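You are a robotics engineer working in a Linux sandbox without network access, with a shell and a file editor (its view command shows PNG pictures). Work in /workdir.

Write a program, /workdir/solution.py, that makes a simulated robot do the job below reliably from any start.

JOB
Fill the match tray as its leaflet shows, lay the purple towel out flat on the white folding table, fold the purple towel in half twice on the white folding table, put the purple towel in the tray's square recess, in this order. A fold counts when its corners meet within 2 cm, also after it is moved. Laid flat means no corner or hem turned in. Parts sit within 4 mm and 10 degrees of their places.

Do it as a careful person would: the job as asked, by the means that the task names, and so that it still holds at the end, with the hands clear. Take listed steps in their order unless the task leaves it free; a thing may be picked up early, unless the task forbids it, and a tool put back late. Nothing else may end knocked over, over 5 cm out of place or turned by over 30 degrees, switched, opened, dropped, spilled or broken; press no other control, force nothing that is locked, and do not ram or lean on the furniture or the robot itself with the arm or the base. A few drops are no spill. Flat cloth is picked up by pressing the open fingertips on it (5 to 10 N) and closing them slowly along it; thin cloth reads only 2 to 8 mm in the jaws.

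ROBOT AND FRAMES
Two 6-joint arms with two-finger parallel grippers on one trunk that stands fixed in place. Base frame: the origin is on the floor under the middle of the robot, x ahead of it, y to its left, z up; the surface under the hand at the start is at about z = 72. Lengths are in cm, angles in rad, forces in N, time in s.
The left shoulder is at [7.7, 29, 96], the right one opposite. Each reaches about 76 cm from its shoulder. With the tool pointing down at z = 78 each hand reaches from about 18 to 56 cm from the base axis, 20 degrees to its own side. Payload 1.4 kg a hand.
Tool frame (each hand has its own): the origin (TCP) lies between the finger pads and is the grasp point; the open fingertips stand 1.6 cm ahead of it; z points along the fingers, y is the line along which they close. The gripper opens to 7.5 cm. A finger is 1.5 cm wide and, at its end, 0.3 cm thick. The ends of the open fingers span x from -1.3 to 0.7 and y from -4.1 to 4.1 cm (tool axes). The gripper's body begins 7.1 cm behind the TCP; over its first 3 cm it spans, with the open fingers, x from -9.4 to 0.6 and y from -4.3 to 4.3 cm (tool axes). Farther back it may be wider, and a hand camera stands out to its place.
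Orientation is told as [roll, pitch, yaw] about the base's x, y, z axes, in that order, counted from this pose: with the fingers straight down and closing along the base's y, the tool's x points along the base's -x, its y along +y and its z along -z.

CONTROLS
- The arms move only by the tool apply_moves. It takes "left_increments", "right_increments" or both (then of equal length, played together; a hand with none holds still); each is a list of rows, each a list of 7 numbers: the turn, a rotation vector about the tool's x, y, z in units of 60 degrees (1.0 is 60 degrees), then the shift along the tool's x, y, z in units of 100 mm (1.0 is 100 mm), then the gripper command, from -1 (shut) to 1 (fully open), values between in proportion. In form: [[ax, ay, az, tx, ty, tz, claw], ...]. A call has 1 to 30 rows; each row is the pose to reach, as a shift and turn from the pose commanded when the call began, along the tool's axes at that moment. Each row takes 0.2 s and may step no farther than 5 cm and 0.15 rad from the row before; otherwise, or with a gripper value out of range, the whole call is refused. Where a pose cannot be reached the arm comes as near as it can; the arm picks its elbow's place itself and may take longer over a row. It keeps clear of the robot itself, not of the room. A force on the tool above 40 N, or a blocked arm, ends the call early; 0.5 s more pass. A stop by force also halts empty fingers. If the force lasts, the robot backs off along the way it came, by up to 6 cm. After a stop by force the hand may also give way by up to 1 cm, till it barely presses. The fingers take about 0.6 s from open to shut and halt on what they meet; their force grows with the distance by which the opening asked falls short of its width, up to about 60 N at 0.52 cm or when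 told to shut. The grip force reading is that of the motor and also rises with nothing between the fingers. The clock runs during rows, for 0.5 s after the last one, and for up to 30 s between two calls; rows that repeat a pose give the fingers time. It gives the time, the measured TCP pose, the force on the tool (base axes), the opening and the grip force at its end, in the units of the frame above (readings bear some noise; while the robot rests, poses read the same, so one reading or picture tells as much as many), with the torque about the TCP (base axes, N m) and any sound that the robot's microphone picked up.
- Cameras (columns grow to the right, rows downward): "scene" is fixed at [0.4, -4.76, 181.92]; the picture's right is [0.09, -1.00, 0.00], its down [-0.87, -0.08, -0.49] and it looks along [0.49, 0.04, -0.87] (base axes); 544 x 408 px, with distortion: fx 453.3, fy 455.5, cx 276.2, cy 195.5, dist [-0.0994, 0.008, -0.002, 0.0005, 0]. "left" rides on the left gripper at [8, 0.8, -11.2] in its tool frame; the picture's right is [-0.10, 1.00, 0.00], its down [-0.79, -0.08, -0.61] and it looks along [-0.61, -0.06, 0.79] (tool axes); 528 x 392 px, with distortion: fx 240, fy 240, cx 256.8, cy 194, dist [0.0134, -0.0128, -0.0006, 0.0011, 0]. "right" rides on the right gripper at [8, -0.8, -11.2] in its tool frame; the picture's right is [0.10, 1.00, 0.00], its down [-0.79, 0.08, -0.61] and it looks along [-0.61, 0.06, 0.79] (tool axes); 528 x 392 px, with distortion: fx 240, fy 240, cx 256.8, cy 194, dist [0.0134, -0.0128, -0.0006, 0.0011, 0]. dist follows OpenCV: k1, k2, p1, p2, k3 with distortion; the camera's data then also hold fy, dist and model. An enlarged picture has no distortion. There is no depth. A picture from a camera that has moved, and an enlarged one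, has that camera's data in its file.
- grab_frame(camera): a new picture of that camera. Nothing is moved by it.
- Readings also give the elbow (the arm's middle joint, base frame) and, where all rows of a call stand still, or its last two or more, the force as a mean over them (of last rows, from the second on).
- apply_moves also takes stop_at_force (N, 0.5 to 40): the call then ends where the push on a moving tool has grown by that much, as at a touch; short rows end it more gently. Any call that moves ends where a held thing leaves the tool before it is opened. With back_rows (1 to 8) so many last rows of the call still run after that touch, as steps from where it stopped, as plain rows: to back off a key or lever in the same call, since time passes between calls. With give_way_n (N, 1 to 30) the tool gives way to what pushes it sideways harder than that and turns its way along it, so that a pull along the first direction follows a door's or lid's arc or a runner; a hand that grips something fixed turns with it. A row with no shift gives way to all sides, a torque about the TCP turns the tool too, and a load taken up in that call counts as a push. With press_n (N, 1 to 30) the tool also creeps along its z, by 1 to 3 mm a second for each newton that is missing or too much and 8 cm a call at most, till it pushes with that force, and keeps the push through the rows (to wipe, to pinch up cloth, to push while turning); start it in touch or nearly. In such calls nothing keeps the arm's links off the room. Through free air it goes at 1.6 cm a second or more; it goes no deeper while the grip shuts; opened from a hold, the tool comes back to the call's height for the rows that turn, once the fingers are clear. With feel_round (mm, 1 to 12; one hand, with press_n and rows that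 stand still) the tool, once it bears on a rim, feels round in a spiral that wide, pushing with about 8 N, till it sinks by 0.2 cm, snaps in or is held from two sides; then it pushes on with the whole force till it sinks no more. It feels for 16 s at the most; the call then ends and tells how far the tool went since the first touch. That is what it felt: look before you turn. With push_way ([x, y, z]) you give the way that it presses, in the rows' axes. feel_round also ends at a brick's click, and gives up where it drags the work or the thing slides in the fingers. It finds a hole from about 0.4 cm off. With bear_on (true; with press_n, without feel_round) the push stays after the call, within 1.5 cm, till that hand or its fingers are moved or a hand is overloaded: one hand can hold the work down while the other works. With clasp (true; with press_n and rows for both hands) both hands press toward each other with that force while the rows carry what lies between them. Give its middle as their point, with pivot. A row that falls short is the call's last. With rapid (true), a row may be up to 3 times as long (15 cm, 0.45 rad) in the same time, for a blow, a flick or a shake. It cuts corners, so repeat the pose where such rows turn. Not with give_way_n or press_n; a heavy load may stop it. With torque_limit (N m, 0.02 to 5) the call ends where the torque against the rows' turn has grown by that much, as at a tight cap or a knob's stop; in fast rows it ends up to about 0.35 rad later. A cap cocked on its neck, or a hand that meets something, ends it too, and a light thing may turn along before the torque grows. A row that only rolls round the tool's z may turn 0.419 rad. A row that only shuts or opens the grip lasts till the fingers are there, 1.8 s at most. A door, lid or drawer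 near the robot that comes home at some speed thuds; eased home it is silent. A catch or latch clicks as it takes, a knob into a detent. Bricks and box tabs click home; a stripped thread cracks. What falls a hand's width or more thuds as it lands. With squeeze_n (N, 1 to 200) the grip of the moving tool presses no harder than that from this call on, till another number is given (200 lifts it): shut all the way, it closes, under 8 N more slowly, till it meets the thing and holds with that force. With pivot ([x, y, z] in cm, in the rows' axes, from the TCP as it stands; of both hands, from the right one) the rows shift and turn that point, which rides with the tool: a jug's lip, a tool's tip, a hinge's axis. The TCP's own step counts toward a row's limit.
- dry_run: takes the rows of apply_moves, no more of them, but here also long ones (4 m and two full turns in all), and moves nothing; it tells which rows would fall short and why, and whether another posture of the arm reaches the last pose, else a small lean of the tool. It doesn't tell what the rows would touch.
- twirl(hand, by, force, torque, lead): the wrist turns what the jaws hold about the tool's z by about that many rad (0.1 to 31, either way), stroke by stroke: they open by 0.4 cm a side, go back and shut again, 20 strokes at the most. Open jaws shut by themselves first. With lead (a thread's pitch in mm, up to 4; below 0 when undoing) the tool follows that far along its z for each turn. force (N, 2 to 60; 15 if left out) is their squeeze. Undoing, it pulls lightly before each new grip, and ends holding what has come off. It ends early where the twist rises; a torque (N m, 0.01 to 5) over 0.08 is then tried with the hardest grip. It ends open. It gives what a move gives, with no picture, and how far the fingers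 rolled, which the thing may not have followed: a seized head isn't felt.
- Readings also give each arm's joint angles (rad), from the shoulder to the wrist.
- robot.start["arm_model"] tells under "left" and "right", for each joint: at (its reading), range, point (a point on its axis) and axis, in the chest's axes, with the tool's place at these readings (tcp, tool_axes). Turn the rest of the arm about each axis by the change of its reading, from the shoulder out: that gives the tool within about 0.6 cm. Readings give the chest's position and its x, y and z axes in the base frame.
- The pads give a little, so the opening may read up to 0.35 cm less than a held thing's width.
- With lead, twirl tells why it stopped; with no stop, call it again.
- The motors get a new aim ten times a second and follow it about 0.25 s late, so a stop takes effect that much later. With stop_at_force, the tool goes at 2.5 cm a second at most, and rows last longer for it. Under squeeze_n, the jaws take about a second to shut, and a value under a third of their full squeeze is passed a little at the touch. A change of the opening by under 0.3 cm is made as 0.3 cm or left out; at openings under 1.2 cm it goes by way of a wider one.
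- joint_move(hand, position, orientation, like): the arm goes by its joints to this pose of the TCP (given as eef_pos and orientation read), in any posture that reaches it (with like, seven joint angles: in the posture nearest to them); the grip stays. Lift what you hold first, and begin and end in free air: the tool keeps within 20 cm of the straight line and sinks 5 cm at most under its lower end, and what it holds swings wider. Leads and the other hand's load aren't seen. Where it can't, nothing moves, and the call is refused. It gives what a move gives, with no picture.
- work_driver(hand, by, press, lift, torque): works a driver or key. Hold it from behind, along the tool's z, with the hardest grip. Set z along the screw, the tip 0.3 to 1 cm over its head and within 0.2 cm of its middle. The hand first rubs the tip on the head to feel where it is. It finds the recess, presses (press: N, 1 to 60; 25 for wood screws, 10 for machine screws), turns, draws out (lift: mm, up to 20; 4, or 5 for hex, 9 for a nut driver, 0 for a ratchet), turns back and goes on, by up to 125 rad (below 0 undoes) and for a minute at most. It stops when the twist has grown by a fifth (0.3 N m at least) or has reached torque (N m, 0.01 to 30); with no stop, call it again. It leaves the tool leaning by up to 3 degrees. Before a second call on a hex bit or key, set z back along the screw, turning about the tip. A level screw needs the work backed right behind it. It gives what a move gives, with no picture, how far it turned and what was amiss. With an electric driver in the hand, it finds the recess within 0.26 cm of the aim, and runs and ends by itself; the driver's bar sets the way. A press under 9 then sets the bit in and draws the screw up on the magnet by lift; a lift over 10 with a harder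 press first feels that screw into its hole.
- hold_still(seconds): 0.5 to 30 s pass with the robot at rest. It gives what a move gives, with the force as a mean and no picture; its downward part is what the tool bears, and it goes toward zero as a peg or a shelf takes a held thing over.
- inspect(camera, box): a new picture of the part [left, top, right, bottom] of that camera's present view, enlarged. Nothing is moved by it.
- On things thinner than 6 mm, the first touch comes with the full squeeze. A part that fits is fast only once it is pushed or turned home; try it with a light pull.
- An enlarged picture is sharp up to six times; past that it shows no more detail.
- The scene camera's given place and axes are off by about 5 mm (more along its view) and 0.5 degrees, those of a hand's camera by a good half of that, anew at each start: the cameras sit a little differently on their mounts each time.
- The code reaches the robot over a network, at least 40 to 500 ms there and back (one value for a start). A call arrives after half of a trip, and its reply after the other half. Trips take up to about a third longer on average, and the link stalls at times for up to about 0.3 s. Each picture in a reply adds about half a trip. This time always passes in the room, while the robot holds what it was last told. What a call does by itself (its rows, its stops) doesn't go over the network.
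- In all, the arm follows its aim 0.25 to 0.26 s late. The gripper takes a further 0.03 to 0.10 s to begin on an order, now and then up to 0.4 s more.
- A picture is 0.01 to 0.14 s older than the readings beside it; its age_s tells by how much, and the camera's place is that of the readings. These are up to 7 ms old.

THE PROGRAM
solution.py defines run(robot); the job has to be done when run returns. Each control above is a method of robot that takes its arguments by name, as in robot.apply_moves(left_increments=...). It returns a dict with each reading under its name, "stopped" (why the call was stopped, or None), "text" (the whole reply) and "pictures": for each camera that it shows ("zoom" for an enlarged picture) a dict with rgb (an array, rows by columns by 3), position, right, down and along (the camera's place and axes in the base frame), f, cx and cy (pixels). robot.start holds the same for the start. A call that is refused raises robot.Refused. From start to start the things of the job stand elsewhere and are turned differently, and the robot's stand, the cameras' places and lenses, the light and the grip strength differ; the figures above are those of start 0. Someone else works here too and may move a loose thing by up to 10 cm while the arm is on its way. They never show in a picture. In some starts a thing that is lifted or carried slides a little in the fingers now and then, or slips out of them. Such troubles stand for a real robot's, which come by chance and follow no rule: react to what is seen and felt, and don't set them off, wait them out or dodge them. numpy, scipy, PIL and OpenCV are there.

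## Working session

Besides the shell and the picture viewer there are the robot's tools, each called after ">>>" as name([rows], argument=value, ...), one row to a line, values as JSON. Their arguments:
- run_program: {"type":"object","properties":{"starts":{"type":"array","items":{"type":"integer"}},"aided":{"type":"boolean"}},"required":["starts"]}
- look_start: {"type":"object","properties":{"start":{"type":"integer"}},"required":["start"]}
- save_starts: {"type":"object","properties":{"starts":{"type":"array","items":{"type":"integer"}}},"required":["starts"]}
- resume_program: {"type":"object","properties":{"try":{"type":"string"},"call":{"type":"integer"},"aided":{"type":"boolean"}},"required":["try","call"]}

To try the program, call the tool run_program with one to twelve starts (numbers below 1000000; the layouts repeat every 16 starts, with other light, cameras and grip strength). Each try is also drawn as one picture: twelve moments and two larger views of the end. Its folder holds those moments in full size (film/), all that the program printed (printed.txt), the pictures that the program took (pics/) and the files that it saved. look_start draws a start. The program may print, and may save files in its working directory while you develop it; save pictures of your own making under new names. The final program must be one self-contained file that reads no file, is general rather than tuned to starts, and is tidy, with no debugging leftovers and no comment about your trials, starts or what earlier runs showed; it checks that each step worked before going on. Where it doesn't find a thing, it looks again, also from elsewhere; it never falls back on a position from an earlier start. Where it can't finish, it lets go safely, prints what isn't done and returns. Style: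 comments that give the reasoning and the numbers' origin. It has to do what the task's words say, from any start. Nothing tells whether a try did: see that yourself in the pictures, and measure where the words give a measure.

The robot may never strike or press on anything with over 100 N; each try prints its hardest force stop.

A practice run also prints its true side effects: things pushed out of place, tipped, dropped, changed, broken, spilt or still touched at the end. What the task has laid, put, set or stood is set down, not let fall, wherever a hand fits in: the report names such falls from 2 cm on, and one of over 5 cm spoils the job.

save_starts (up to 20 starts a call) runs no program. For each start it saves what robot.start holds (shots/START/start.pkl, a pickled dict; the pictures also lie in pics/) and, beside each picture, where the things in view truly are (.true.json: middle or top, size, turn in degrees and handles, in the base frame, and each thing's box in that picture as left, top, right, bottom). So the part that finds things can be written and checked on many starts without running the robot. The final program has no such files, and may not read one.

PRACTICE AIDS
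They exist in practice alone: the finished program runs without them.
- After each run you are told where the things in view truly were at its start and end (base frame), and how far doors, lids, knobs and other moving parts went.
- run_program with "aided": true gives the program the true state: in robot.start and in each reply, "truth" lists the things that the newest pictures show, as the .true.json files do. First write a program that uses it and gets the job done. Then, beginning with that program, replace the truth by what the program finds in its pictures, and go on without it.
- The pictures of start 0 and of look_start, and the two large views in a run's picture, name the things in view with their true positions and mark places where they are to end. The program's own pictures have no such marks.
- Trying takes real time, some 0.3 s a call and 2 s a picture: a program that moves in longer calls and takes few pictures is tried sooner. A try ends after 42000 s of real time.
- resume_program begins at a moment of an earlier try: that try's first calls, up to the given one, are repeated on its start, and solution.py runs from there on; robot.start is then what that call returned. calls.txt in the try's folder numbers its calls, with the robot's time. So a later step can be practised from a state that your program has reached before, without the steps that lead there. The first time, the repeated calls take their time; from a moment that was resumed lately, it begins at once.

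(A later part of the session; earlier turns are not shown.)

```bash
cd /workdir && cat src/10_base.py
```

```text
"""Fill the match tray, lay the towel flat, fold it twice and put it in the tray's recess.

Lengths are in cm and angles in rad, in the base frame. The program first calibrates both arms and all three
cameras on the empty tray. After that it finds every thing afresh before it touches it, and looks at the result
of every step.
"""
import copy
import itertools
import math

import cv2
import numpy as np
from scipy.optimize import least_squares
from scipy.spatial.transform import Rotation

TABLE = 72.0                        # height of the table top, as the task gives it
UP = np.array([0.0, 0.0, 1.0])
DOWN = np.diag([-1.0, 1.0, -1.0])   # the tool's axes with the fingers straight down
SIDES = ('left', 'right')
DEG = math.pi / 180


class Trouble(Exception):
    """A step did not work out; the text says which."""


# ---------------------------------------------------------------------------------------------------- geometry

def norm(v):
    return float(np.linalg.norm(v))


def unit(v):
    return np.asarray(v, float) / max(norm(v), 1e-9)


def wrap(angle, period=2 * math.pi):
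    return (angle + period / 2) % period - period / 2


def rot(vector):
    return cv2.Rodrigues(np.array(vector, float))[0]


def rotvec(matrix):
    return Rotation.from_matrix(matrix).as_rotvec()


def at(point, z):
    """The point moved to the height z."""
    return np.array([point[0], point[1], z], float)


def heading(v):
    return math.atan2(v[1], v[0])


def toward(angle):
    return np.array([math.cos(angle), math.sin(angle), 0.0])


def attitude(yaw, tilt=0.0):
    """Tool axes with the jaws level, the fingers leaning by tilt from straight down toward the heading yaw."""
    return rot([0, 0, yaw]) @ rot([0, -tilt, 0]) @ DOWN


# -------------------------------------------------------------------------------------------------- kinematics
# The lengths and ranges are those of robot.start["arm_model"], put into closed form: turret, shoulder, elbow,
# wrist pitch, wrist swing and roll. The TCP lies HAND_OFFSET beside the roll axis.

SHOULDER = {'left': np.array([6.0, 30.0, 96.0]), 'right': np.array([6.0, -30.0, 96.0])}
TURRET, UPPER, FORE, FORE_BEND, WRIST, HAND, HAND_OFFSET = 2.0, 26.4, 25.23, 0.2403, 7.4, 16.63, 4.4
LIMITS = np.array([[-2.5, 2.5], [-1.535, 2.059], [0.035, 3.054], [-1.535, 1.535], [-1.535, 1.535], [-2.059, 2.059]])


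def solve(side, p, R):
    """The joint angles for a tool pose, and how far the arm is stretched (1 is straight)."""
    x, z = R[:, 0], R[:, 2]
    w = p - HAND_OFFSET * x - HAND * z - SHOULDER[side]
    turret = math.atan2(w[1], w[0])
    c, s = math.cos(turret), math.sin(turret)
    pitch = math.atan2(z[0] * c + z[1] * s, z[2]) % (2 * math.pi)
    swing = math.asin(max(-1.0, min(1.0, z[1] * c - z[0] * s)))
    r = w[0] * c + w[1] * s - TURRET - WRIST * math.sin(pitch)
    h = w[2] - WRIST * math.cos(pitch)
    d = math.hypot(r, h)
    bend = math.acos(max(-1.0, min(1.0, (d * d - UPPER ** 2 - FORE ** 2) / (2 * UPPER * FORE))))
    shoulder = math.atan2(r, h) - math.atan2(FORE * math.sin(bend), UPPER + FORE * math.cos(bend))
    elbow = bend + FORE_BEND
    axis = np.array([c * math.cos(pitch), s * math.cos(pitch), -math.sin(pitch)])
    roll = math.atan2(-(axis @ R[:, 1]), axis @ x)
    return np.array([turret, shoulder, elbow, wrap(pitch - shoulder - elbow), swing, roll]), d / (UPPER + FORE)


def skeleton(side, q):
    """Shoulder, elbow, wrist, the root of the hand and the TCP as points, and the tool's axes."""
    out = toward(q[0])
    points = [SHOULDER[side] + TURRET * out]
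    for length, angle in (UPPER, q[1]), (FORE, q[1] + q[2] - FORE_BEND), (WRIST, q[1] + q[2] + q[3]):
        points.append(points[-1] + length * (out * math.sin(angle) + UP * math.cos(angle)))
    R = rot([0, 0, q[0]]) @ rot([0, q[1] + q[2] + q[3], 0]) @ rot([-q[4], 0, 0]) @ rot([0, 0, q[5]])
    return np.array(points + [points[-1] + HAND * R[:, 2] + HAND_OFFSET * R[:, 0]]), R


def forward(side, q):
    points, R = skeleton(side, q)
    return points[-1], R


def glide(start, end, step=3.0, rows=1):
    """Rows (place, axes, opening) along the straight line between two such poses, eased at both ends.

    step is the mean travel in a row of 0.2 s; the ease makes the fastest row 1.35 times as long.
    """
    turn = rotvec(start[1].T @ end[1])
    n = max(rows, math.ceil(norm(end[0] - start[0]) / step), math.ceil(norm(turn) / min(0.095, step / 15)))
    shares = [0.3 * t + 0.7 * t * t * (3 - 2 * t) for t in np.arange(1, n + 1) / n]
    return [(start[0] + t * (end[0] - start[0]), start[1] @ rot(t * turn), start[2] + t * (end[2] - start[2]))
            for t in shares]


# ---------------------------------------------------------------------------------------------------- pictures

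def table_white(rgb):
    """The colour of the white table in a picture, which is the largest bright grey thing in it."""
    pixels = rgb.reshape(-1, 3).astype(np.float32)
    low, high = pixels.min(1), pixels.max(1)
    return np.median(pixels[(low >= np.percentile(low, 80)) & (high - low < 0.3 * high)], 0)


def sample(image, pixels, outside=0.0):
    """The image's values at pixel positions of any shape."""
    flat = np.asarray(pixels, np.float32).reshape(-1, 2)
    count = len(flat)
    grid = np.resize(flat, (count // 1000 + 1, 1000, 2))    # remap takes no more than 32767 columns
    values = cv2.remap(image, grid[..., 0], grid[..., 1], cv2.INTER_LINEAR, borderValue=(outside,) * 3)
    return values.reshape((-1,) + image.shape[2:])[:count].reshape(np.shape(pixels)[:-1] + image.shape[2:])


def ramp(values, low, high):
    return np.clip((values - low) / (high - low), 0, 1)


class View:
    """A picture, scaled so that the table is white (1, 1, 1), with the place c and the axes R of its camera."""

    def __init__(self, picture, white):
        self.rgb = picture['rgb'].astype(np.float32) / white
        self.size = np.array(self.rgb.shape[1::-1])
        self.c = np.array(picture['position'], float)
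        u, _, v = np.linalg.svd(np.array([picture['right'], picture['down'], picture['along']], float).T)
        self.R = u @ v
        self.f = float(picture['f'])
        self.K = np.array([[self.f, 0, picture['cx']], [0, picture.get('fy', self.f), picture['cy']], [0, 0, 1.0]])
        self.dist = np.array(picture.get('dist', np.zeros(5)), float)
        self.hsv = cv2.cvtColor(cv2.GaussianBlur(self.rgb, (0, 0), 0.7), cv2.COLOR_RGB2HSV)

    def moved(self, change):
        """The same picture, its camera turned by change[:3] and shifted by change[3:]."""
        other = copy.copy(self)
        other.R, other.c = rot(change[:3]) @ self.R, self.c + change[3:6]
        return other

    def project(self, points):
        q = (np.asarray(points, float) - self.c) @ self.R
        depth = np.maximum(q[..., 2], 0.5)
        x, y = q[..., 0] / depth, q[..., 1] / depth
        if self.dist.any():
            k1, k2, p1, p2, k3 = self.dist
            r2 = np.minimum(x * x + y * y, 2.2)     # outside the picture the lens polynomial folds back
            g = 1 + r2 * (k1 + r2 * (k2 + r2 * k3))
            x, y = x * g + 2 * p1 * x * y + p2 * (r2 + 2 * x * x), y * g + p1 * (r2 + 2 * y * y) + 2 * p2 * x * y
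        return np.stack([self.K[0, 0] * x + self.K[0, 2], self.K[1, 1] * y + self.K[1, 2]], -1)

    def rays(self, pixels):
        pixels = np.asarray(pixels, float)
        flat = cv2.undistortPoints(pixels.reshape(-1, 1, 2).copy(), self.K, self.dist)[:, 0]
        rays = np.c_[flat, np.ones(len(flat))] @ self.R.T
        return (rays / np.linalg.norm(rays, axis=1, keepdims=True)).reshape(pixels.shape[:-1] + (3,))

    def on_plane(self, pixels, z):
        rays = self.rays(pixels)
        return self.c + rays * ((z - self.c[2]) / np.minimum(rays[..., 2], -1e-3))[..., None]

    def shows(self, pixels, margin=3):
        return ((pixels >= margin) & (pixels <= self.size - 1 - margin)).all(-1)

    def scale(self, point):
        """Pixels per cm at a point."""
        return self.f / max((np.asarray(point) - self.c) @ self.R[:, 2], 1.0)

    def tint(self, hue, spread, saturation, value=0.15):
        """0 to 1 for each pixel: its hue is within spread of hue (degrees), and it is that vivid and bright."""
        h, s, v = cv2.split(self.hsv)
        return (ramp(abs(wrap(h - hue, 360)), spread + 2, spread - 2) * ramp(s, saturation - 0.06, saturation + 0.06)
                * ramp(v, value - 0.04, value + 0.04)).astype(np.float32)


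class Chart:
    """A square grid on a level plane, to look at pictures from straight above. Rows go along x, columns along y."""

    def __init__(self, low, high, cell):
        self.low, self.cell = np.array(low[:2], float), cell
        axes = [np.arange(low[i], high[i], cell) for i in (0, 1)]
        self.xy = np.stack(np.meshgrid(*axes, indexing='ij'), -1)

    def draw(self, view, image, z, outside=0.0):
        return sample(image, view.project(np.dstack([self.xy, np.full(self.xy.shape[:2], z)])), outside)

    def pixels(self, points):
        return ((np.asarray(points)[..., :2] - self.low) / self.cell)[..., ::-1]

    def places(self, pixels):
        return np.asarray(pixels, float)[..., ::-1] * self.cell + self.low
```

```bash
cd /workdir && cat src/20_rig.py
```

```text
# ------------------------------------------------------------------------------------------------------ the rig

OPEN = 7.5
# Friction holds a joint until its command leads the reading by this much, going down and going up
# (measured with small steps of each joint; the values are kept up to date as the arm moves).
DEAD_BAND = np.array([[-4.5, -16.0, -9.0, -9.0, -9.0, -6.0], [4.5, 11.5, 7.0, 8.0, 9.0, 6.0]]) / 1000
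# The outline of an open finger in the tool's axes, measured on enlarged side views of the gripper:
# z, the least and the greatest x, and the thickness there.
FINGER = np.array([[1.6, -0.45, 0.65, 0.3], [-1.0, -2.9, 0.7, 0.8], [-3.0, -4.8, 0.75, 1.5], [-4.2, -6.3, 0.8, 1.9],
                   [-5.3, -9.5, 0.8, 2.2], [-6.3, -9.5, 0.8, 2.3]])
TIP = FINGER[0, 0]


def finger_corners(opening, sign):
    return np.array([[x, sign * (opening / 2 + y), z] for z, x0, x1, thick in FINGER for x in (x0, x1)
                     for y in (0, thick)])


class Arm:
    """One arm. Its poses are true ones: the readings plus the joint offsets found by calibration."""

    def __init__(self, side, start):
        self.side = side
        self.offset = np.zeros(6)
        self.band = DEAD_BAND.copy()
        self.opening = OPEN
        self.take(start)
        self.picture = start['pictures'][side]
        self.white = table_white(self.picture['rgb'])
        view = View(self.picture, self.white)
        p, R = self.command = forward(side, self.read)
        self.eye, self.eye_axes = (view.c - p) @ R, R.T @ view.R
        self.command_known = False

    def take(self, reply):
        """Keeps a reply's readings. The two arms count some joints in opposite senses."""
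        angles = np.array(reply[self.side + '_joint angles'], float)[[0, 1, 3, 4, 5, 6]] - [0, 0, 0, 0, math.pi / 2, 0]
        self.read = angles * ([-1, 1, 1, 1, 1, -1] if self.side == 'left' else [1, 1, 1, 1, -1, 1])
        self.gap = float(reply[self.side + '_finger_gap'])
        self.force = np.array(reply.get(self.side + '_mean force', reply[self.side + '_ft_force']), float)

    @property
    def q(self):
        return self.read + self.offset

    @property
    def pose(self):
        return (*forward(self.side, self.q), self.opening)

    def slack(self, p, R):
        """How far (rad) a pose is from the nearest joint limit or from the straight arm; below 0 it is out of reach."""
        q, stretch = solve(self.side, p, R)
        q -= self.offset
        return min((q - LIMITS[:, 0]).min(), (LIMITS[:, 1] - q).min(), (0.995 - stretch) * 8)

    def path(self, *stops, step=3.0, rows=1):
        """Rows from the present pose through the stops, each (place, axes) or (place, axes, opening)."""
        result = [self.pose]
        for stop in stops:
            result += glide(result[-1], (np.asarray(stop[0], float), *stop[1:], result[-1][2])[:3], step, rows)
        return result[1:]

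    def swing(self, p, R, opening=None, start=None):
        """Rows to a pose with all joints turning evenly, for long ways through free air."""
        start = start or self.pose
        q0, q1 = solve(self.side, *start[:2])[0], solve(self.side, np.asarray(p, float), R)[0]
        coarse = [forward(self.side, q0 + t * (q1 - q0)) for t in np.linspace(0, 1, 7)]
        n = math.ceil(sum(max(norm(b[0] - a[0]) / 3.4, norm(rotvec(a[1].T @ b[1])) / 0.1)
                          for a, b in zip(coarse, coarse[1:]))) + 1
        return [(*forward(self.side, q0 + (0.3 * t + 0.7 * t * t * (3 - 2 * t)) * (q1 - q0)),
                 start[2] if opening is None else opening) for t in np.arange(1, n + 1) / n]

    def commands(self, rows):
        """The poses to command for these rows: each joint leads by its dead band in the way that it turns."""
        low, high = self.band
        lead = np.clip(solve(self.side, *self.command)[0] - self.read, low, high)
        before, result = self.q, []
        for p, R, opening in rows:
            q = solve(self.side, p, R)[0]
            lead = np.clip(lead + (q - before) / 0.003 * (high - low), low, high)
            result.append((*forward(self.side, q - self.offset + lead), opening))
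            before = q
        return result

    def learn(self, before):
        """After a free move, what a joint still lags behind its command is the edge of its dead band."""
        lead = solve(self.side, *self.command)[0] - self.read
        for j, moved in enumerate(self.read - before):
            edge = int(moved > 0)
            if 0.003 < abs(moved) < 0.12 and abs(lead[j] - self.band[edge, j]) < 0.008:
                self.band[edge, j] += 0.35 * (lead[j] - self.band[edge, j])

    def camera(self, p, R, view=None):
        """A view (by default a blank one) with its camera where it is when the tool has this pose."""
        view = copy.copy(view or View(self.picture, self.white))
        view.c, view.R = p + R @ self.eye, R @ self.eye_axes
        return view

    def finger_mask(self, view, grow=0.15):
        """Where the fingers and the gripper's body cover a picture of this hand, with a margin of grow cm."""
        mask = np.zeros(view.rgb.shape[:2], np.uint8)
        local = self.camera(np.zeros(3), np.eye(3), view)
        body = np.array(list(itertools.product((-9.5, 0.9), (-6.5, 6.5), (-6.0, -9.0))))
        pieces = [finger_corners(self.gap, sign)[i:i + 8] for sign in (-1, 1) for i in range(0, 20, 4)]
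        for corners in pieces + [body]:
            cv2.fillConvexPoly(mask, cv2.convexHull(np.round(local.project(corners)).astype(np.int32)), 1)
        size = 2 * round(grow * local.scale(np.zeros(3))) + 1
        return cv2.dilate(mask, np.ones((size, size), np.uint8))


class Rig:
    """The robot: two arms and three cameras."""

    def __init__(self, robot):
        self.robot = robot
        self.arms = {side: Arm(side, robot.start) for side in SIDES}
        picture = robot.start['pictures']['scene']
        self.white = table_white(picture['rgb'])
        self.scene = View(picture, self.white)

    def take(self, reply):
        for arm in self.arms.values():
            arm.take(reply)
        return reply

    def move(self, paths, touching=False, **options):
        """Plays the rows of one or both arms, {arm: rows}. Returns why it stopped early, or None."""
        count = max(len(rows) for rows in paths.values())
        tracks = {arm: [(*arm.command, arm.opening)] + arm.commands(rows + rows[-1:] * (count - len(rows)))
                  for arm, rows in paths.items()}
        i = 1
        while i < len(next(iter(tracks.values()))):
            # The lead can make a row longer than the 5 cm and 0.15 rad allowed; such rows are halved.
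            if any(norm(t[i][0] - t[i - 1][0]) > 4.9 or norm(rotvec(t[i][1].T @ t[i - 1][1])) > 0.135
                   for t in tracks.values()):
                for track in tracks.values():
                    track.insert(i, halfway(track[i - 1], track[i]))
            else:
                i += 1
        before = {arm: arm.read for arm in paths}
        done = 1
        while done < i:
            # A call ends after 30 rows, or at 1.4 rad from its start, where turn vectors begin to overstate a step.
            end = done + 1
            while end < min(i, done + 30) and all(norm(rotvec(t[done - 1][1].T @ t[end][1])) < 1.4
                                                  for t in tracks.values()):
                end += 1
            stopped = self.play({arm: track[done:end] for arm, track in tracks.items()}, options)
            if stopped:
                return stopped
            done = end
        if not touching:
            for arm in paths:
                arm.learn(before[arm])
        return None

    def play(self, tracks, options):
        for arm, track in tracks.items():
            p0, R0 = arm.command
            options = {**options, arm.side + '_increments': [
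                [*map(float, rotvec(R0.T @ R) / (60 * DEG)), *map(float, (p - p0) @ R0 / 10),
                 float(np.clip(2 * opening / OPEN - 1, -1, 1))] for p, R, opening in track]}
        stopped = self.take(self.robot.apply_moves(**options))['stopped']
        for arm, track in tracks.items():
            arm.command, arm.opening = track[-1][:2], track[-1][2]
            if stopped or 'press_n' in options:
                # The robot has changed the commanded pose by itself; it lies near the reading.
                arm.command, arm.command_known = forward(arm.side, arm.read + arm.band.mean(0)), False
        return stopped

    def renew(self, arm):
        """Makes the commanded pose known exactly, by commanding the present one outright. For free air only."""
        if not arm.command_known:
            p, R = forward(arm.side, arm.read)
            angles = Rotation.from_matrix(R @ DOWN).as_euler('xyz')
            try:
                self.take(self.robot.joint_move(hand=arm.side, position=p.tolist(), orientation=angles.tolist()))
            except self.robot.Refused:
                return
            arm.command, arm.command_known = (p, R), True

    def settle(self, arm, p, R, within=0.15, tries=2):
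        """Trims the last millimetres that friction has left."""
        for _ in range(tries):
            now = arm.pose
            if norm(now[0] - p) < within and norm(rotvec(now[1].T @ R)) < 0.02:
                break
            self.move({arm: arm.path((p, R), step=0.6, rows=2)})

    def look(self, arm=None, around=None, margin=0.0):
        """A new picture of a hand's camera, or of the scene camera; enlarged around some points if they are given."""
        name = arm.side if arm else 'scene'
        whole = arm.camera(*arm.pose[:2]) if arm else self.scene
        box = None
        if around is not None:
            pixels = np.clip(whole.project(np.reshape(around, (-1, 3))), 0, whole.size)
            grow = margin * whole.scale(np.reshape(around, (-1, 3)).mean(0))
            # Enlarging adds detail up to six times; the box gets the picture's own shape and stays inside it.
            half = max(((np.ptp(pixels, axis=0) / 2 + grow) / whole.size).max(), 0.5 / 6) * whole.size
            if half[0] < 0.42 * whole.size[0]:
                middle = np.clip((pixels.min(0) + pixels.max(0)) / 2, half, whole.size - half)
                box = [int(round(value)) for value in (*(middle - half), *(middle + half))]
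        if box:
            picture = self.robot.inspect(camera=name, box=box)['pictures']['zoom']
        else:
            picture = self.robot.grab_frame(camera=name)['pictures'][name]
        view = View(picture, arm.white if arm else self.white)
        view.c, view.R = whole.c, whole.R
        view.hidden = arm.finger_mask(view) if arm else self.arms_mask(view)
        return view

    def arms_mask(self, view, postures=None):
        """Where the arms cover a scene picture, drawn as thick lines that hold links, motors and hand cameras."""
        mask = np.zeros(view.rgb.shape[:2], np.uint8)
        for side, q in (postures or {side: arm.q for side, arm in self.arms.items()}).items():
            points, R = skeleton(side, q)
            tcp = points[-1]
            links = [(points[0] - 10 * UP, points[0], 4.5), (points[0], points[1], 5.0), (points[1], points[2], 6.0),
                     (points[2], points[3], 6.0), (points[3], tcp + R @ [-4.4, 0, -8], 4.0),
                     (tcp + R @ [-4.4, 0, -5], tcp + R @ [-4.4, 0, -8], 7.0), (tcp + R @ [0, 4, 1], tcp + R @ [0, -4, 1], 1.5),
                     (tcp + R @ [-4.4, 0, -12.5], tcp + R @ [8.8, 0, -12.1], 2.0)]
            for a, b, radius in links:
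                ends = [tuple(int(k) for k in np.clip(view.project(e), -9000, 9000)) for e in (a, b)]
                cv2.line(mask, *ends, 1, int(min(2 * radius * max(view.scale(a), view.scale(b)), 2000)) + 1)
        return mask

    def park(self, *arms):
        """Swings arms out to their own sides, clear of the other arm and of the scene camera's view."""
        paths = {}
        for arm in arms:
            self.renew(arm)
            yaw = 70 * DEG * (1 if arm.side == 'left' else -1)
            paths[arm] = self.over(arm, at(SHOULDER[arm.side] + 26 * toward(yaw), 97.0), attitude(yaw, 10 * DEG))
        self.move(paths)

    def over(self, arm, p, R, opening=None, height=85.0):
        """Rows that rise to a height above everything on the table, if the hand is lower, and swing to a pose."""
        rows = []
        now = arm.pose
        if now[0][2] < height - 1:
            rows = arm.path((at(now[0], height), now[1]))
        return rows + arm.swing(p, R, opening, rows[-1] if rows else None)


def halfway(a, b):
    return (a[0] + b[0]) / 2, a[1] @ rot(rotvec(a[1].T @ b[1]) / 2), b[2]
```

```bash
cd /workdir && cat tmp/tf.py && cat tmp/tf2.py && cat tmp/tip.py && cat src/dev.py && cat tmp/sheet.py && cat tmp/e1.py
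```

```text
exec(open('/workdir/src/base.py').read())
import pickle, copy
from scipy.optimize import least_squares
np.set_printoptions(precision=2,suppress=True,linewidth=170)
G0=np.array([3.0,9.8,-16.0, 6.8,7.0,2.15, 13.8, 8.5,4.1,-0.2,-4.1,-8.3, 1.3,1.3,0.9,1.5])
def edges(G):
    P=[];N=[];K=[]
    def seg(a,b,n,k,step=.5):
        a=np.array(a);b=np.array(b);m=max(3,int(round(np.linalg.norm(b-a)/step/4))*4)
        for t in (np.arange(m)+.7)/(m+.4): P.append(a+(b-a)*t);N.append(n);K.append(k)
    def rect(u0,u1,v0,v1,s,k,step):
        seg((u0,v0),(u0,v1),(s,0),k,step);seg((u1,v0),(u1,v1),(-s,0),k,step);seg((u0,v0),(u1,v0),(0,s),k,step);seg((u0,v1),(u1,v1),(0,-s),k,step)
    def circ(u,v,r,m):
        for a in np.arange(m)*2*np.pi/m:
            d=np.array([np.cos(a),np.sin(a)]);P.append(np.array([u,v])+r*d);N.append(-d);K.append(0)
    rect(-16.8,16.8,-10.6,10.6,-1,1,.6);rect(G[2],G[0],-G[1],G[1],1,0,.6)
    for v in(-G[4],0,G[4]):circ(G[3],v,G[5],28)
    for v in G[7:9]:rect(G[6]-G[12],G[6]+G[12],v-G[12],v+G[12],1,0,.33)
    for v,r in zip(G[9:12],G[13:16]):circ(G[6],v,r,20)
    return np.c_[np.array(P),np.full(len(P),73.8)],np.c_[np.array(N,float),np.zeros(len(P))],np.array(K)
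def moved(v,x):
    w=copy.copy(v);w.R=rot(x[:3])@v.R;w.c=v.c+x[3:6];return w
def woodness(rgb):
    f=rgb.astype('f4')+6;r,g,b=f[...,0],f[...,1],f[...,2]
    return np.clip((r/g-1.15)/.25,0,1)*np.clip((g/b-1.15)/.25,0,1)*np.clip((r-45)/20,0,1)
def samp(im,uv): return cv2.remap(im,uv[...,0].astype('f4'),uv[...,1].astype('f4'),cv2.INTER_LINEAR,borderMode=cv2.BORDER_CONSTANT)
def fit(v,c,G,show=None):
    P,N,K=edges(G);P=P+[c[0],c[1],0]
    W=cv2.GaussianBlur(woodness(v.rgb),(0,0),2)
    a=v.project(P-N*.35);b=v.project(P+N*.45)
    H,Wd=W.shape
    sh=np.stack(np.meshgrid(np.arange(-40,41,2),np.arange(-40,41,2)),-1).reshape(-1,1,2)
    best=None
    for ang in(-.06,-.03,0,.03,.06):
      for sc in (.94,1,1.06):
        w=moved(v,np.r_[v.R[:,2]*ang,v.R[:,2]*(sc-1)*18]);a=w.project(P-N*.35);b=w.project(P+N*.45)
        s=(samp(W,a+sh)-samp(W,b+sh)).sum(1);i=s.argmax()
        if best is None or s[i]>best[0]:best=(s[i],ang,sh[i,0],sc)
    x=np.r_[v.R[:,2]*best[1]+v.R@np.array([best[2][1],-best[2][0],0])/v.K[0,0],v.R[:,2]*(best[3]-1)*18]
    f=cv2.GaussianBlur(v.rgb.astype('f4'),(0,0),.6);W=woodness(v.rgb)
    for rng in(12,8,5,3,2.5):
        w=moved(v,x);uv=w.project(P);T=np.cross(N,UP);t=w.project(P+T*.05)-uv;n=np.c_[t[:,1],-t[:,0]];n/=np.linalg.norm(n,axis=1,keepdims=True)
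        n*=np.sign(((w.project(P+N*.05)-uv)*n).sum(1))[:,None]
        s=np.arange(-rng,rng+.01,.25);q=uv[:,None]+n[:,None]*s[None,:,None]
        d=samp(f,q+n[:,None]*.6)-samp(f,q-n[:,None]*.6)
        g=np.where(K[:,None]==1,d[...,2],-d[...,0])*(samp(W,q-n[:,None]*2.5)>.5)
        i=g.argmax(1);ok=(g.max(1)>8)&(i>0)&(i<len(s)-1)&(uv>5).all(1)&(uv<[Wd-5,H-5]).all(1)&~((K==1)&(((w.c-P)*N).sum(1)>0))
        m=q[np.arange(len(P)),i]
        r=least_squares(lambda x:np.r_[((moved(v,x).project(P[ok])-m[ok])*n[ok]).sum(1),x[:3]/.1,x[3:]/2],x,loss='cauchy',f_scale=max(.4,rng/6));x=r.x
    res=r.fun[:-6]
    if show:
        im=cv2.resize(v.rgb[:,:,::-1],None,fx=2,fy=2)
        for p,o in zip(moved(v,x).project(P),ok): cv2.circle(im,tuple(int(k*2+.5) for k in p),1,(0,255,0) if o else (0,0,255),-1)
        cv2.imwrite(show,im)
    idx=np.where(ok)[0][abs(res)<1]
    return x,np.median(abs(res)),idx,m[idx],n[idx]
if __name__=='__main__':
  out=[]
  for s,c in((0,(39.5,-29.9)),(3,(34.5,-19.9)),(9,(39.5,-29.9))):
    L=[l for l in pickle.load(open(f'runs/004_start{s}/log.pkl','rb')) if l['tag']=='pose']
    for k,l in enumerate(L):
        v=View(l['pic']);x,e,idx,m,n=fit(v,c,G0,'tmp/a.png' if (s,k)==(0,9) else None)
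        p=np.array(l['read']['right_eef_pos']);R=Rotation.from_euler('xyz',l['read']['right_orientation']).as_matrix()@DOWN
        dt=x[3:]+(rot(x[:3])-np.eye(3))@(p-v.c)
        print(s,k,p.round(0),np.degrees(l['read']['right_orientation']).round(0),'rot',np.degrees(x[:3]),'tcp',dt,'e%.2f'%e,len(idx),'mnt',(v.c-p)@R)
        out.append((s,k,v,c,x,idx,m,n,l['read']))
  pickle.dump([(o[0],o[1],o[2].__dict__,*o[3:]) for o in out],open('tmp/fits.pkl','wb'))
import sys; sys.path.insert(0,'/workdir/tmp')
from tf import *
F=pickle.load(open('tmp/fits.pkl','rb'))
def mk(d):
    v=View.__new__(View);v.__dict__=d;return v
# geometry
G=G0.copy();X=[f[4] for f in F]
def res1(f,x,P,prior=False):
    v=mk(f[2]);return ((moved(v,x).project(P[f[5]]+[*f[3],0])-f[6])*f[7]).sum(1)
P0=edges(G0)[0];dP=[]
for i in range(len(G0)):
    g=G0.copy();g[i]+=1e-3;dP.append((edges(g)[0]-P0)/1e-3)
dP=np.array(dP)
for it in range(6):
    r=least_squares(lambda g:np.concatenate([res1(f,x,P0+np.tensordot(g-G0,dP,1)) for f,x in zip(F,X)]),G);G=r.x
    P=P0+np.tensordot(G-G0,dP,1)
    X=[least_squares(lambda x:res1(f,x,P),x).x for f,x in zip(F,X)]
print(G.round(3),r.fun.std())
for s in (0,3,9):
    D=[(f,x) for f,x in zip(F,X) if f[0]==s]
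    Q=[];C=[];
    for f,x in D:
        rd=f[8];q=read_joints('right',rd);p,R=forward('right',q);v=mk(f[2]);w=moved(v,x)
        Q.append(q);C.append((w.c,w.R,v.c,v.R))
    M=[((c[2]-forward('right',q)[0])@forward('right',q)[1],forward('right',q)[1].T@c[3]) for q,c in zip(Q,C)]
    m0=np.mean([m[0] for m in M],0);MR=M[0][1]
    print(s,'mount',m0,np.std([m[0] for m in M],0),'fk-read',np.std([forward('right',q)[0]-f[8]['right_eef_pos'] for q,(f,x) in zip(Q,D)],0))
    def model(t,full=False):
        o=[]
        for q,c in zip(Q,C):
            p,R=forward('right',q+t[:6]);cc=p+R@(m0+t[6:9]);RR=R@rot(t[9:12])@MR
            tcp_true=c[0]-c[1]@MR.T@rot(t[9:12]).T@(m0+t[6:9])
            o.append(np.r_[(tcp_true-p),np.degrees(rotvec(c[1]@RR.T))])
        o=np.array(o)
        return o if full else np.r_[(o/[.1,.1,.1,.3,.3,.3]).ravel(),t[:6]/.05,t[6:9]/.2,t[9:12]/.005]
    r=least_squares(model,np.zeros(12));print('  dq deg',np.degrees(r.x[:6]),'mount',r.x[6:9],np.degrees(r.x[9:]),'rms',model(r.x,True).std(0))
    if s==0:print(model(r.x,True))
exec(open('/workdir/src/10_base.py').read());exec(open('/workdir/src/20_rig.py').read())
import pickle
np.set_printoptions(precision=2,suppress=True,linewidth=170)
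for s in(0,3,9):
    L=[l for l in pickle.load(open(f'runs/004_start{s}/log.pkl','rb')) if l['tag']=='jawz']
    st=pickle.load(open(f'shots/{s}/start.pkl','rb'));arm=Arm('left',st);S=[]
    for l in L[:3]:
        v=arm.camera(np.zeros(3),np.eye(3),View(l['pic'],arm.white));gap=l['read']['left_finger_gap'];o=[]
        for sg in(-1,1):
            a=np.array([.68,sg*(gap/2+.12),1.53]);u=v.project(a);d=unit(v.project(a+[.05,0,.1])-u)
            m=(v.hsv[...,2]<.6).astype('u1');c=max(cv2.findContours(m,cv2.RETR_LIST,cv2.CHAIN_APPROX_NONE)[0],key=lambda c:-np.linalg.norm(c[:,0]-u,axis=1).min())[:,0].astype(float)
            c=c[np.linalg.norm(c-u,axis=1)<.9*v.scale(a)];t=c@d;e=c[t>t.max()-2.5].mean(0);e+=d*(t.max()+.5-e@d)
            r=v.rays(e);o.append(v.c+r*(1.53-v.c[2])/r[2])
        S.append((gap,o[1][1]-o[0][1]));print(s,gap,o)
    k,c=np.polyfit(*zip(*S),1);print('k',k,'half extra',c/k/2)
import pickle, time, sys
class Dev:
    """development rig: logs everything"""
    def __init__(s, robot):
        s.robot=robot; s.r=robot.start; s.log=[]; s.grip={'left':1.0,'right':1.0}; s.t0=time.time()
    def take(s,r):
        if 'left_eef_pos' in r: s.r=r
        return r
    def pose(s,h):
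        return np.array(s.r[h+'_eef_pos'],float), Rotation.from_euler('xyz',s.r[h+'_orientation']).as_matrix()@DOWN
    def rows(s,h,p,R,g,n):
        p0,R0=s.pose(h); d=R0.T@(np.array(p,float)-p0); w=rotvec(R0.T@R)
        out=[]
        for i in range(1,n+1):
            t=i/n; t=0.5*t+0.5*t*t*(3-2*t)
            out.append([*(w*t/(math.pi/3)),*(d*t/10),g])
        return [[float(x) for x in r] for r in out]
    def move(s,step=3.5,n=None,settle=0,**kw):
        tg={h:kw.pop(h) for h in SIDES if h in kw}
        N=1
        for h,t in tg.items():
            p0,R0=s.pose(h)
            N=max(N,math.ceil(np.linalg.norm(np.array(t[0])-p0)/step),math.ceil(np.linalg.norm(rotvec(R0.T@t[1]))/0.11))
            if len(t)>2: s.grip[h]=t[2]
        N=min(30,max(N,n or 1))
        a={h+'_increments':s.rows(h,t[0],t[1],s.grip[h],N) for h,t in tg.items()}
        r=s.take(s.robot.apply_moves(**a,**kw))
        if r['stopped']: print('stopped:',r['stopped'])
        for i in range(settle): r=s.move(**{h:t[:2] for h,t in tg.items()})
        return r
    def jaws(s,n=3,**kw):
        a={}
        for h in SIDES:
            if h in kw: s.grip[h]=kw.pop(h); a[h+'_increments']=[[0,0,0,0,0,0,s.grip[h]]]*n
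        return s.take(s.robot.apply_moves(**a,**kw))
    def snap(s,cam,box=None,tag=''):
        r=s.robot.inspect(camera=cam,box=[int(b) for b in box]) if box is not None else s.robot.grab_frame(camera=cam)
        p=r['pictures']['zoom' if box is not None else cam]
        s.log.append(dict(cam=cam,tag=tag,pic=p,read={k:v for k,v in s.r.items() if k not in('pictures','text','truth')},truth=r.get('truth')))
        s.truth={t['name']:t for t in r.get('truth') or []}
        return View(p)
    def save(s):
        pickle.dump(s.log,open('log.pkl','wb'))
    def say(s,h,tag=''):
        r=s.r; print(f"{tag} t={r['time']} real={time.time()-s.t0:.0f} {h} p={r[h+'_eef_pos']} o={r[h+'_orientation']} F={r[h+'_ft_force']} gap={r[h+'_finger_gap']} gf={r[h+'_gripper_force']}")
np.set_printoptions(precision=2,suppress=True,linewidth=160)
import sys,cv2,numpy as np,pickle
L=pickle.load(open(sys.argv[1]+'/log.pkl','rb'))
idx=eval(sys.argv[2]) if len(sys.argv)>2 else range(len(L))
n=int(sys.argv[3]) if len(sys.argv)>3 else 3
w=min(544,1632//n);h=w*3//4
ims=[]
for i in idx:
    im=cv2.resize(L[i]['pic']['rgb'][:,:,::-1],(w,h),interpolation=cv2.INTER_AREA);cv2.putText(im,f"{i} {L[i]['tag']}",(4,16),0,.55,(0,255,255),2);ims.append(im)
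while len(ims)%n: ims.append(ims[0]*0)
cv2.imwrite('/workdir/tmp/a.png',np.vstack([np.hstack(ims[i:i+n]) for i in range(0,len(ims),n)]))
def run(robot):
    d=Dev(robot)
    T={t['name']:t for t in robot.start['truth']}
    c=np.array(T['wooden match tray']['centre'])
    print(c, time.time())
    rad=math.radians
    d.move(left=([25,35,98],attitude(0)))
    poses=[(0,0,88,0,0),(6,0,88,0,0),(12,0,88,0,15),(14,0,82,0,15),(14,7,82,0,15),(14,-7,82,0,15),(14,0,82,0,15),(14,0,82,0,30),(14,0,82,0,5),
           (8,0,84,80,0),(8,0,84,-80,0),(8,0,84,40,10),(0,0,84,0,0),(-6,0,84,0,0),(0,8,92,-20,0),(0,-8,92,20,0),(5,14,88,-10,10),(0,0,88,0,0),(0,0,88,0,-15)]
    for dx,dy,z,yaw,tilt in poses:
        p=np.array([c[0]+dx,c[1]+dy,z]);R=attitude(rad(yaw),rad(tilt))
        d.move(right=(p,R))
        e1=d.pose('right')[0]-p; w1=rotvec(d.pose('right')[1]@R.T)
        d.move(right=(p,R))
        print('err',e1,np.degrees(w1),d.pose('right')[0]-p,np.degrees(rotvec(d.pose('right')[1]@R.T)),'F',d.r['right_ft_force'],'t',d.r['time'],round(time.time()-d.t0))
        d.snap('right',tag='pose')
    p=np.array([c[0]+14,c[1],82]);R=attitude(0,rad(15))
    d.move(right=(p,R),settle=1)
    for ax in range(3):
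      for st in (.1,.1,.1,-.1,-.1,-.1,.3,-.3):
        p0,R0=d.pose('right'); q=p0.copy(); q[ax]+=st
        d.move(right=(q,R0)); print(ax,st,d.pose('right')[0]-p0,end=' ; ')
      print()
    d.move(left=([35,35,80],attitude(0)),settle=1)
    for g in (1,0,-0.5,-1):
        d.jaws(left=g); d.say('left')
        d.snap('left',tag='jaws'); d.snap('left',[150,120,370,284],tag='jawz')
    d.save(); print(time.time())
```

View /workdir/start0/pics/000_scene.png

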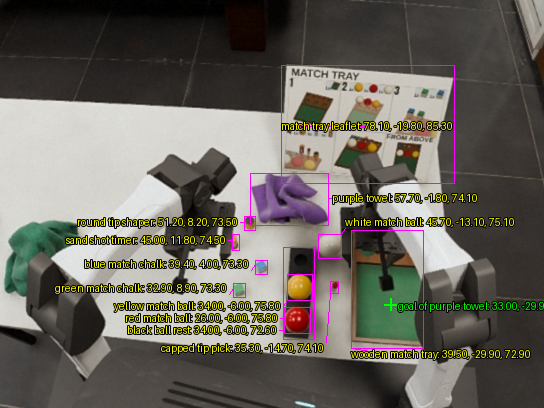

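```bash
cd /workdir && ls shots/0 shots/0/pics && cat shots/0/pics/*scene*.true.json | head -c 5000; python3 -c "
import pickle
s=pickle.load(open('shots/0/start.pkl','rb'))
print(s.keys()); print({k:(v if k!='rgb' else v.shape) for k,v in s['pictures']['scene'].items()})"
```

```text
shots/0:
pics
start.pkl

shots/0/pics:
000_left.json
000_left.png
000_left.true.json
000_right.json
000_right.png
000_right.true.json
000_scene.json
000_scene.png
000_scene.true.json
{"time_s": 0.0, "things": [{"name": "red match ball", "centre": [26.0, -6.0, 75.8], "size": [6.2, 6.2, 6.2], "yaw": -90.0, "tilt": 0, "foot_top_z": [72.7, 78.8], "box": [284, 307, 310, 333]}, {"name": "yellow match ball", "centre": [34.0, -6.0, 75.8], "size": [6.2, 6.2, 6.2], "yaw": -90.0, "tilt": 0, "foot_top_z": [72.7, 78.8], "box": [287, 274, 312, 300]}, {"name": "white match ball", "centre": [45.7, -13.1, 75.1], "size": [6.2, 6.2, 6.2], "yaw": 39.0, "tilt": 0, "foot_top_z": [72.0, 78.1], "box": [318, 234, 341, 258]}, {"name": "blue match chalk", "centre": [39.4, 4.0, 73.3], "size": [2.4, 2.4, 2.7], "yaw": 36.0, "tilt": 0, "foot_top_z": [72.0, 74.7], "box": [255, 260, 267, 274]}, {"name": "green match chalk", "centre": [32.9, 8.9, 73.3], "size": [2.4, 2.4, 2.7], "yaw": 24.0, "tilt": 0, "foot_top_z": [72.0, 74.7], "box": [233, 283, 245, 297]}, {"name": "sand shot timer", "centre": [45.0, 11.8, 74.5], "size": [2.4, 2.4, 5.0], "yaw": -7.0, "tilt": 0, "foot_top_z": [72.0, 77.0], "box": [232, 234, 239, 250]}, {"name": "capped tip pick", "centre": [35.3, -14.7, 74.1], "size": [1.6, 1.6, 4.2], "yaw": 19.0, "tilt": 0, "foot_top_z": [72.0, 76.2], "box": [330, 281, 338, 293]}, {"name": "round tip shaper", "centre": [51.2, 8.2, 73.5], "size": [2.8, 2.8, 3.0], "yaw": -161.0, "tilt": 0, "foot_top_z": [72.0, 75.0], "box":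 [244, 216, 255, 230]}, {"name": "purple towel", "centre": [57.7, -1.8, 74.1], "corners": [[62.6, 9.3, 72.8], [52.2, 5.2, 72.7], [53.9, -12.5, 73.5], [66.8, -3.2, 73.8]], "top_z": 77.3, "own_corners": [[52.9, -2.4, 72.4], [56.5, -10.9, 72.5], [62.8, -9.4, 72.3], [62.6, 9.3, 72.8]], "lies_open": 0.36, "box": [250, 173, 328, 225]}, {"name": "white folding table", "top": [54.0, 30.0, 72.0], "size": [147.0, 70.0], "yaw": -90.0}, {"name": "tray's square recess", "top": [33.0, -29.9, 72.4], "size": [19.2, 18.6], "yaw": -90.0}, {"name": "wooden match tray", "centre": [39.5, -29.9, 72.9], "size": [21.2, 33.6, 1.8], "yaw": -90.0, "tilt": 0, "foot_top_z": [72.0, 73.8], "box": [351, 230, 423, 348]}, {"name": "black ball rest", "centre": [34.0, -6.0, 72.6], "size": [6.0, 23.0, 1.2], "yaw": -90.0, "tilt": 0, "foot_top_z": [72.0, 73.2], "box": [283, 247, 314, 339]}, {"name": "match tray leaflet", "centre": [78.1, -19.8, 85.3], "size": [42.0, 19.3, 26.5], "yaw": -91.0, "tilt": 0, "foot_top_z": [72.0, 98.5], "box": [281, 65, 454, 183]}]}dict_keys(['stopped', 'text', 'time', 'left_eef_pos', 'left_orientation', 'left_ft_force', 'left_wrist_torque', 'left_finger_gap', 'left_gripper_force', 'left_joint angles', 'left_elbow', 'right_eef_pos', 'right_orientation', 'right_ft_force', 'right_wrist_torque', 'right_finger_gap', 'right_gripper_force', 'right_joint angles', 'right_elbow', 'chest position', 'chest axes', 'pictures', 'arm_model'])
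{'position': array([  0.4 ,  -4.76, 181.92]), 'right': array([ 0.0897, -0.996 ,  0.    ]), 'down': array([-0.8697, -0.0783, -0.4874]), 'along': array([ 0.4854,  0.0437, -0.8732]), 'f': 453.3, 'cx': 276.2, 'cy': 195.5, 'fy': 455.5, 'dist': array([-0.0994,  0.008 , -0.002 ,  0.0005,  0.    ]), 'model': 'radial', 'age_s': 0.033, 'rgb': (408, 544, 3)}
```

```bash
cd /workdir && python3 - <<'E'
import pickle,cv2,numpy as np,json
ims=[]
for s in range(16):
    st=pickle.load(open(f'shots/{s}/start.pkl','rb'))
    im=st['pictures']['scene']['rgb'][:,:,::-1].copy()
    im=cv2.resize(im,(480,360),interpolation=cv2.INTER_AREA)
    cv2.putText(im,str(s),(4,20),0,.7,(0,255,255),2);ims.append(im)
    T={t['name']:t for t in json.load(open(f'shots/{s}/pics/000_scene.true.json'))['things']}
    def c(n): 
        return '(%.0f,%.0f)'%tuple(T[n]['centre'][:2]) if n in T else '-'
    print(s,'tray',c('wooden match tray'),T.get('wooden match tray',{}).get('yaw'),'rest',c('black ball rest'),'W',c('white match ball'),'R',c('red match ball'),'Y',c('yellow match ball'),'bl',c('blue match chalk'),'gr',c('green match chalk'),'ti',c('sand shot timer'),'pi',c('capped tip pick'),'sh',c('round tip shaper'),'tow',c('purple towel'),'tab',T['white folding table']['top'][:2],'cam',st['pictures']['scene']['position'].round(0))
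cv2.imwrite('tmp/a.png',np.vstack([np.hstack(ims[i:i+4]) for i in range(0,16,4)]))
E
```

```text
0 tray (40,-30) -90.0 rest (34,-6) W (46,-13) R (26,-6) Y (34,-6) bl (39,4) gr (33,9) ti (45,12) pi (35,-15) sh (51,8) tow (58,-2) tab [54.0, 30.0] cam [  0.  -5. 182.]
1 tray (40,-35) -90.0 rest (37,-12) W (42,9) R (29,-12) Y (37,-12) bl (28,1) gr (31,-21) ti (23,-18) pi (49,-20) sh (39,-1) tow (58,-1) tab [54.0, 25.0] cam [ 11.   8. 183.]
2 tray (60,3) -45.0 rest (39,16) W (33,37) R (33,11) Y (39,16) bl (46,10) gr (19,22) ti (31,19) pi (43,7) sh (52,25) tow (57,35) tab [27.6, 55.9] cam [ 75. -35. 167.]
3 tray (34,-20) -90.0 rest (29,4) W (26,21) R (21,4) Y (29,4) bl (18,-4) gr (56,-3) ti (56,23) pi (23,-3) sh (37,12) tow (55,10) tab [49.0, 40.0] cam [ 15.  11. 188.]
4 tray (40,-30) -90.0 rest (34,-6) W (45,-12) R (26,-6) Y (34,-6) bl (26,9) gr (27,4) ti (36,4) pi (26,-14) sh (34,-13) tow (59,-5) tab [54.0, 30.0] cam [ -5.  12. 217.]
5 tray (34,-35) -90.0 rest (29,-11) W (44,-10) R (21,-11) Y (29,-18) bl (18,7) gr (24,-0) ti (35,-18) pi (31,1) sh (42,-19) tow (54,-7) tab [49.0, 25.0] cam [ -0. -83. 147.]
6 tray (40,-30) -90.0 rest (34,-6) W (42,-6) R (28,11) Y (34,-6) bl (25,-13) gr (47,-14) ti (37,1) pi (42,-13) sh (36,11) tow (60,-3) tab [54.0, 30.0] cam [ -7.   7. 215.]
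7 tray (34,-35) -90.0 rest (27,-12) W (20,4) R (20,-10) Y (27,-12) bl (42,8) gr (33,8) ti (34,-0) pi (33,-20) sh (44,-13) tow (54,-4) tab [49.0, 25.0] cam [ -1.   1. 184.]
8 tray (34,-35) -90.0 rest (29,-11) W (46,11) R (21,-11) Y (36,-18) bl (53,-18) gr (25,9) ti (46,-20) pi (25,-19) sh (37,7) tow (53,-7) tab [49.0, 25.0] cam [ -3. -78. 152.]
9 tray (40,-30) -90.0 rest (32,-3) W (40,-3) R (24,-3) Y (32,-3) bl (26,-10) gr (37,-15) ti (49,10) pi (33,4) sh (60,-11) tow (58,-2) tab [54.0, 30.0] cam [ 20. -84. 149.]
10 tray (40,-30) -90.0 rest (32,-7) W (37,3) R (24,-6) Y (41,13) bl (24,-16) gr (33,-16) ti (50,-14) pi (29,-15) sh (48,-7) tow (59,3) tab [54.0, 30.0] cam [  5.   6. 221.]
11 tray (34,-20) -90.0 rest (28,3) W (36,3) R (20,3) Y (28,3) bl (42,13) gr (22,-4) ti (31,-3) pi (51,-6) sh (44,0) tow (54,12) tab [49.0, 40.0] cam [ 17. -65. 159.]
12 tray (34,-40) -90.0 rest (28,-16) W (44,-18) R (20,-16) Y (36,-5) bl (46,-25) gr (26,-23) ti (31,-23) pi (24,0) sh (54,-26) tow (53,-12) tab [49.0, 20.0] cam [  5.   8. 184.]
13 tray (40,-30) -90.0 rest (34,-6) W (42,-6) R (35,14) Y (34,-6) bl (24,-16) gr (29,-15) ti (47,3) pi (38,-14) sh (50,-10) tow (59,-4) tab [54.0, 30.0] cam [  7.  12. 219.]
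14 tray (40,-30) -90.0 rest (34,-6) W (42,-7) R (26,-6) Y (32,10) bl (37,2) gr (29,-14) ti (52,-15) pi (42,6) sh (23,-15) tow (60,-3) tab [54.0, 30.0] cam [ 10.  13. 184.]
15 tray (40,-35) -90.0 rest (36,-13) W (44,-13) R (28,-13) Y (36,-13) bl (36,-20) gr (51,3) ti (60,-17) pi (39,11) sh (37,-2) tow (58,-7) tab [54.0, 25.0] cam [ 18.   9. 185.]
```

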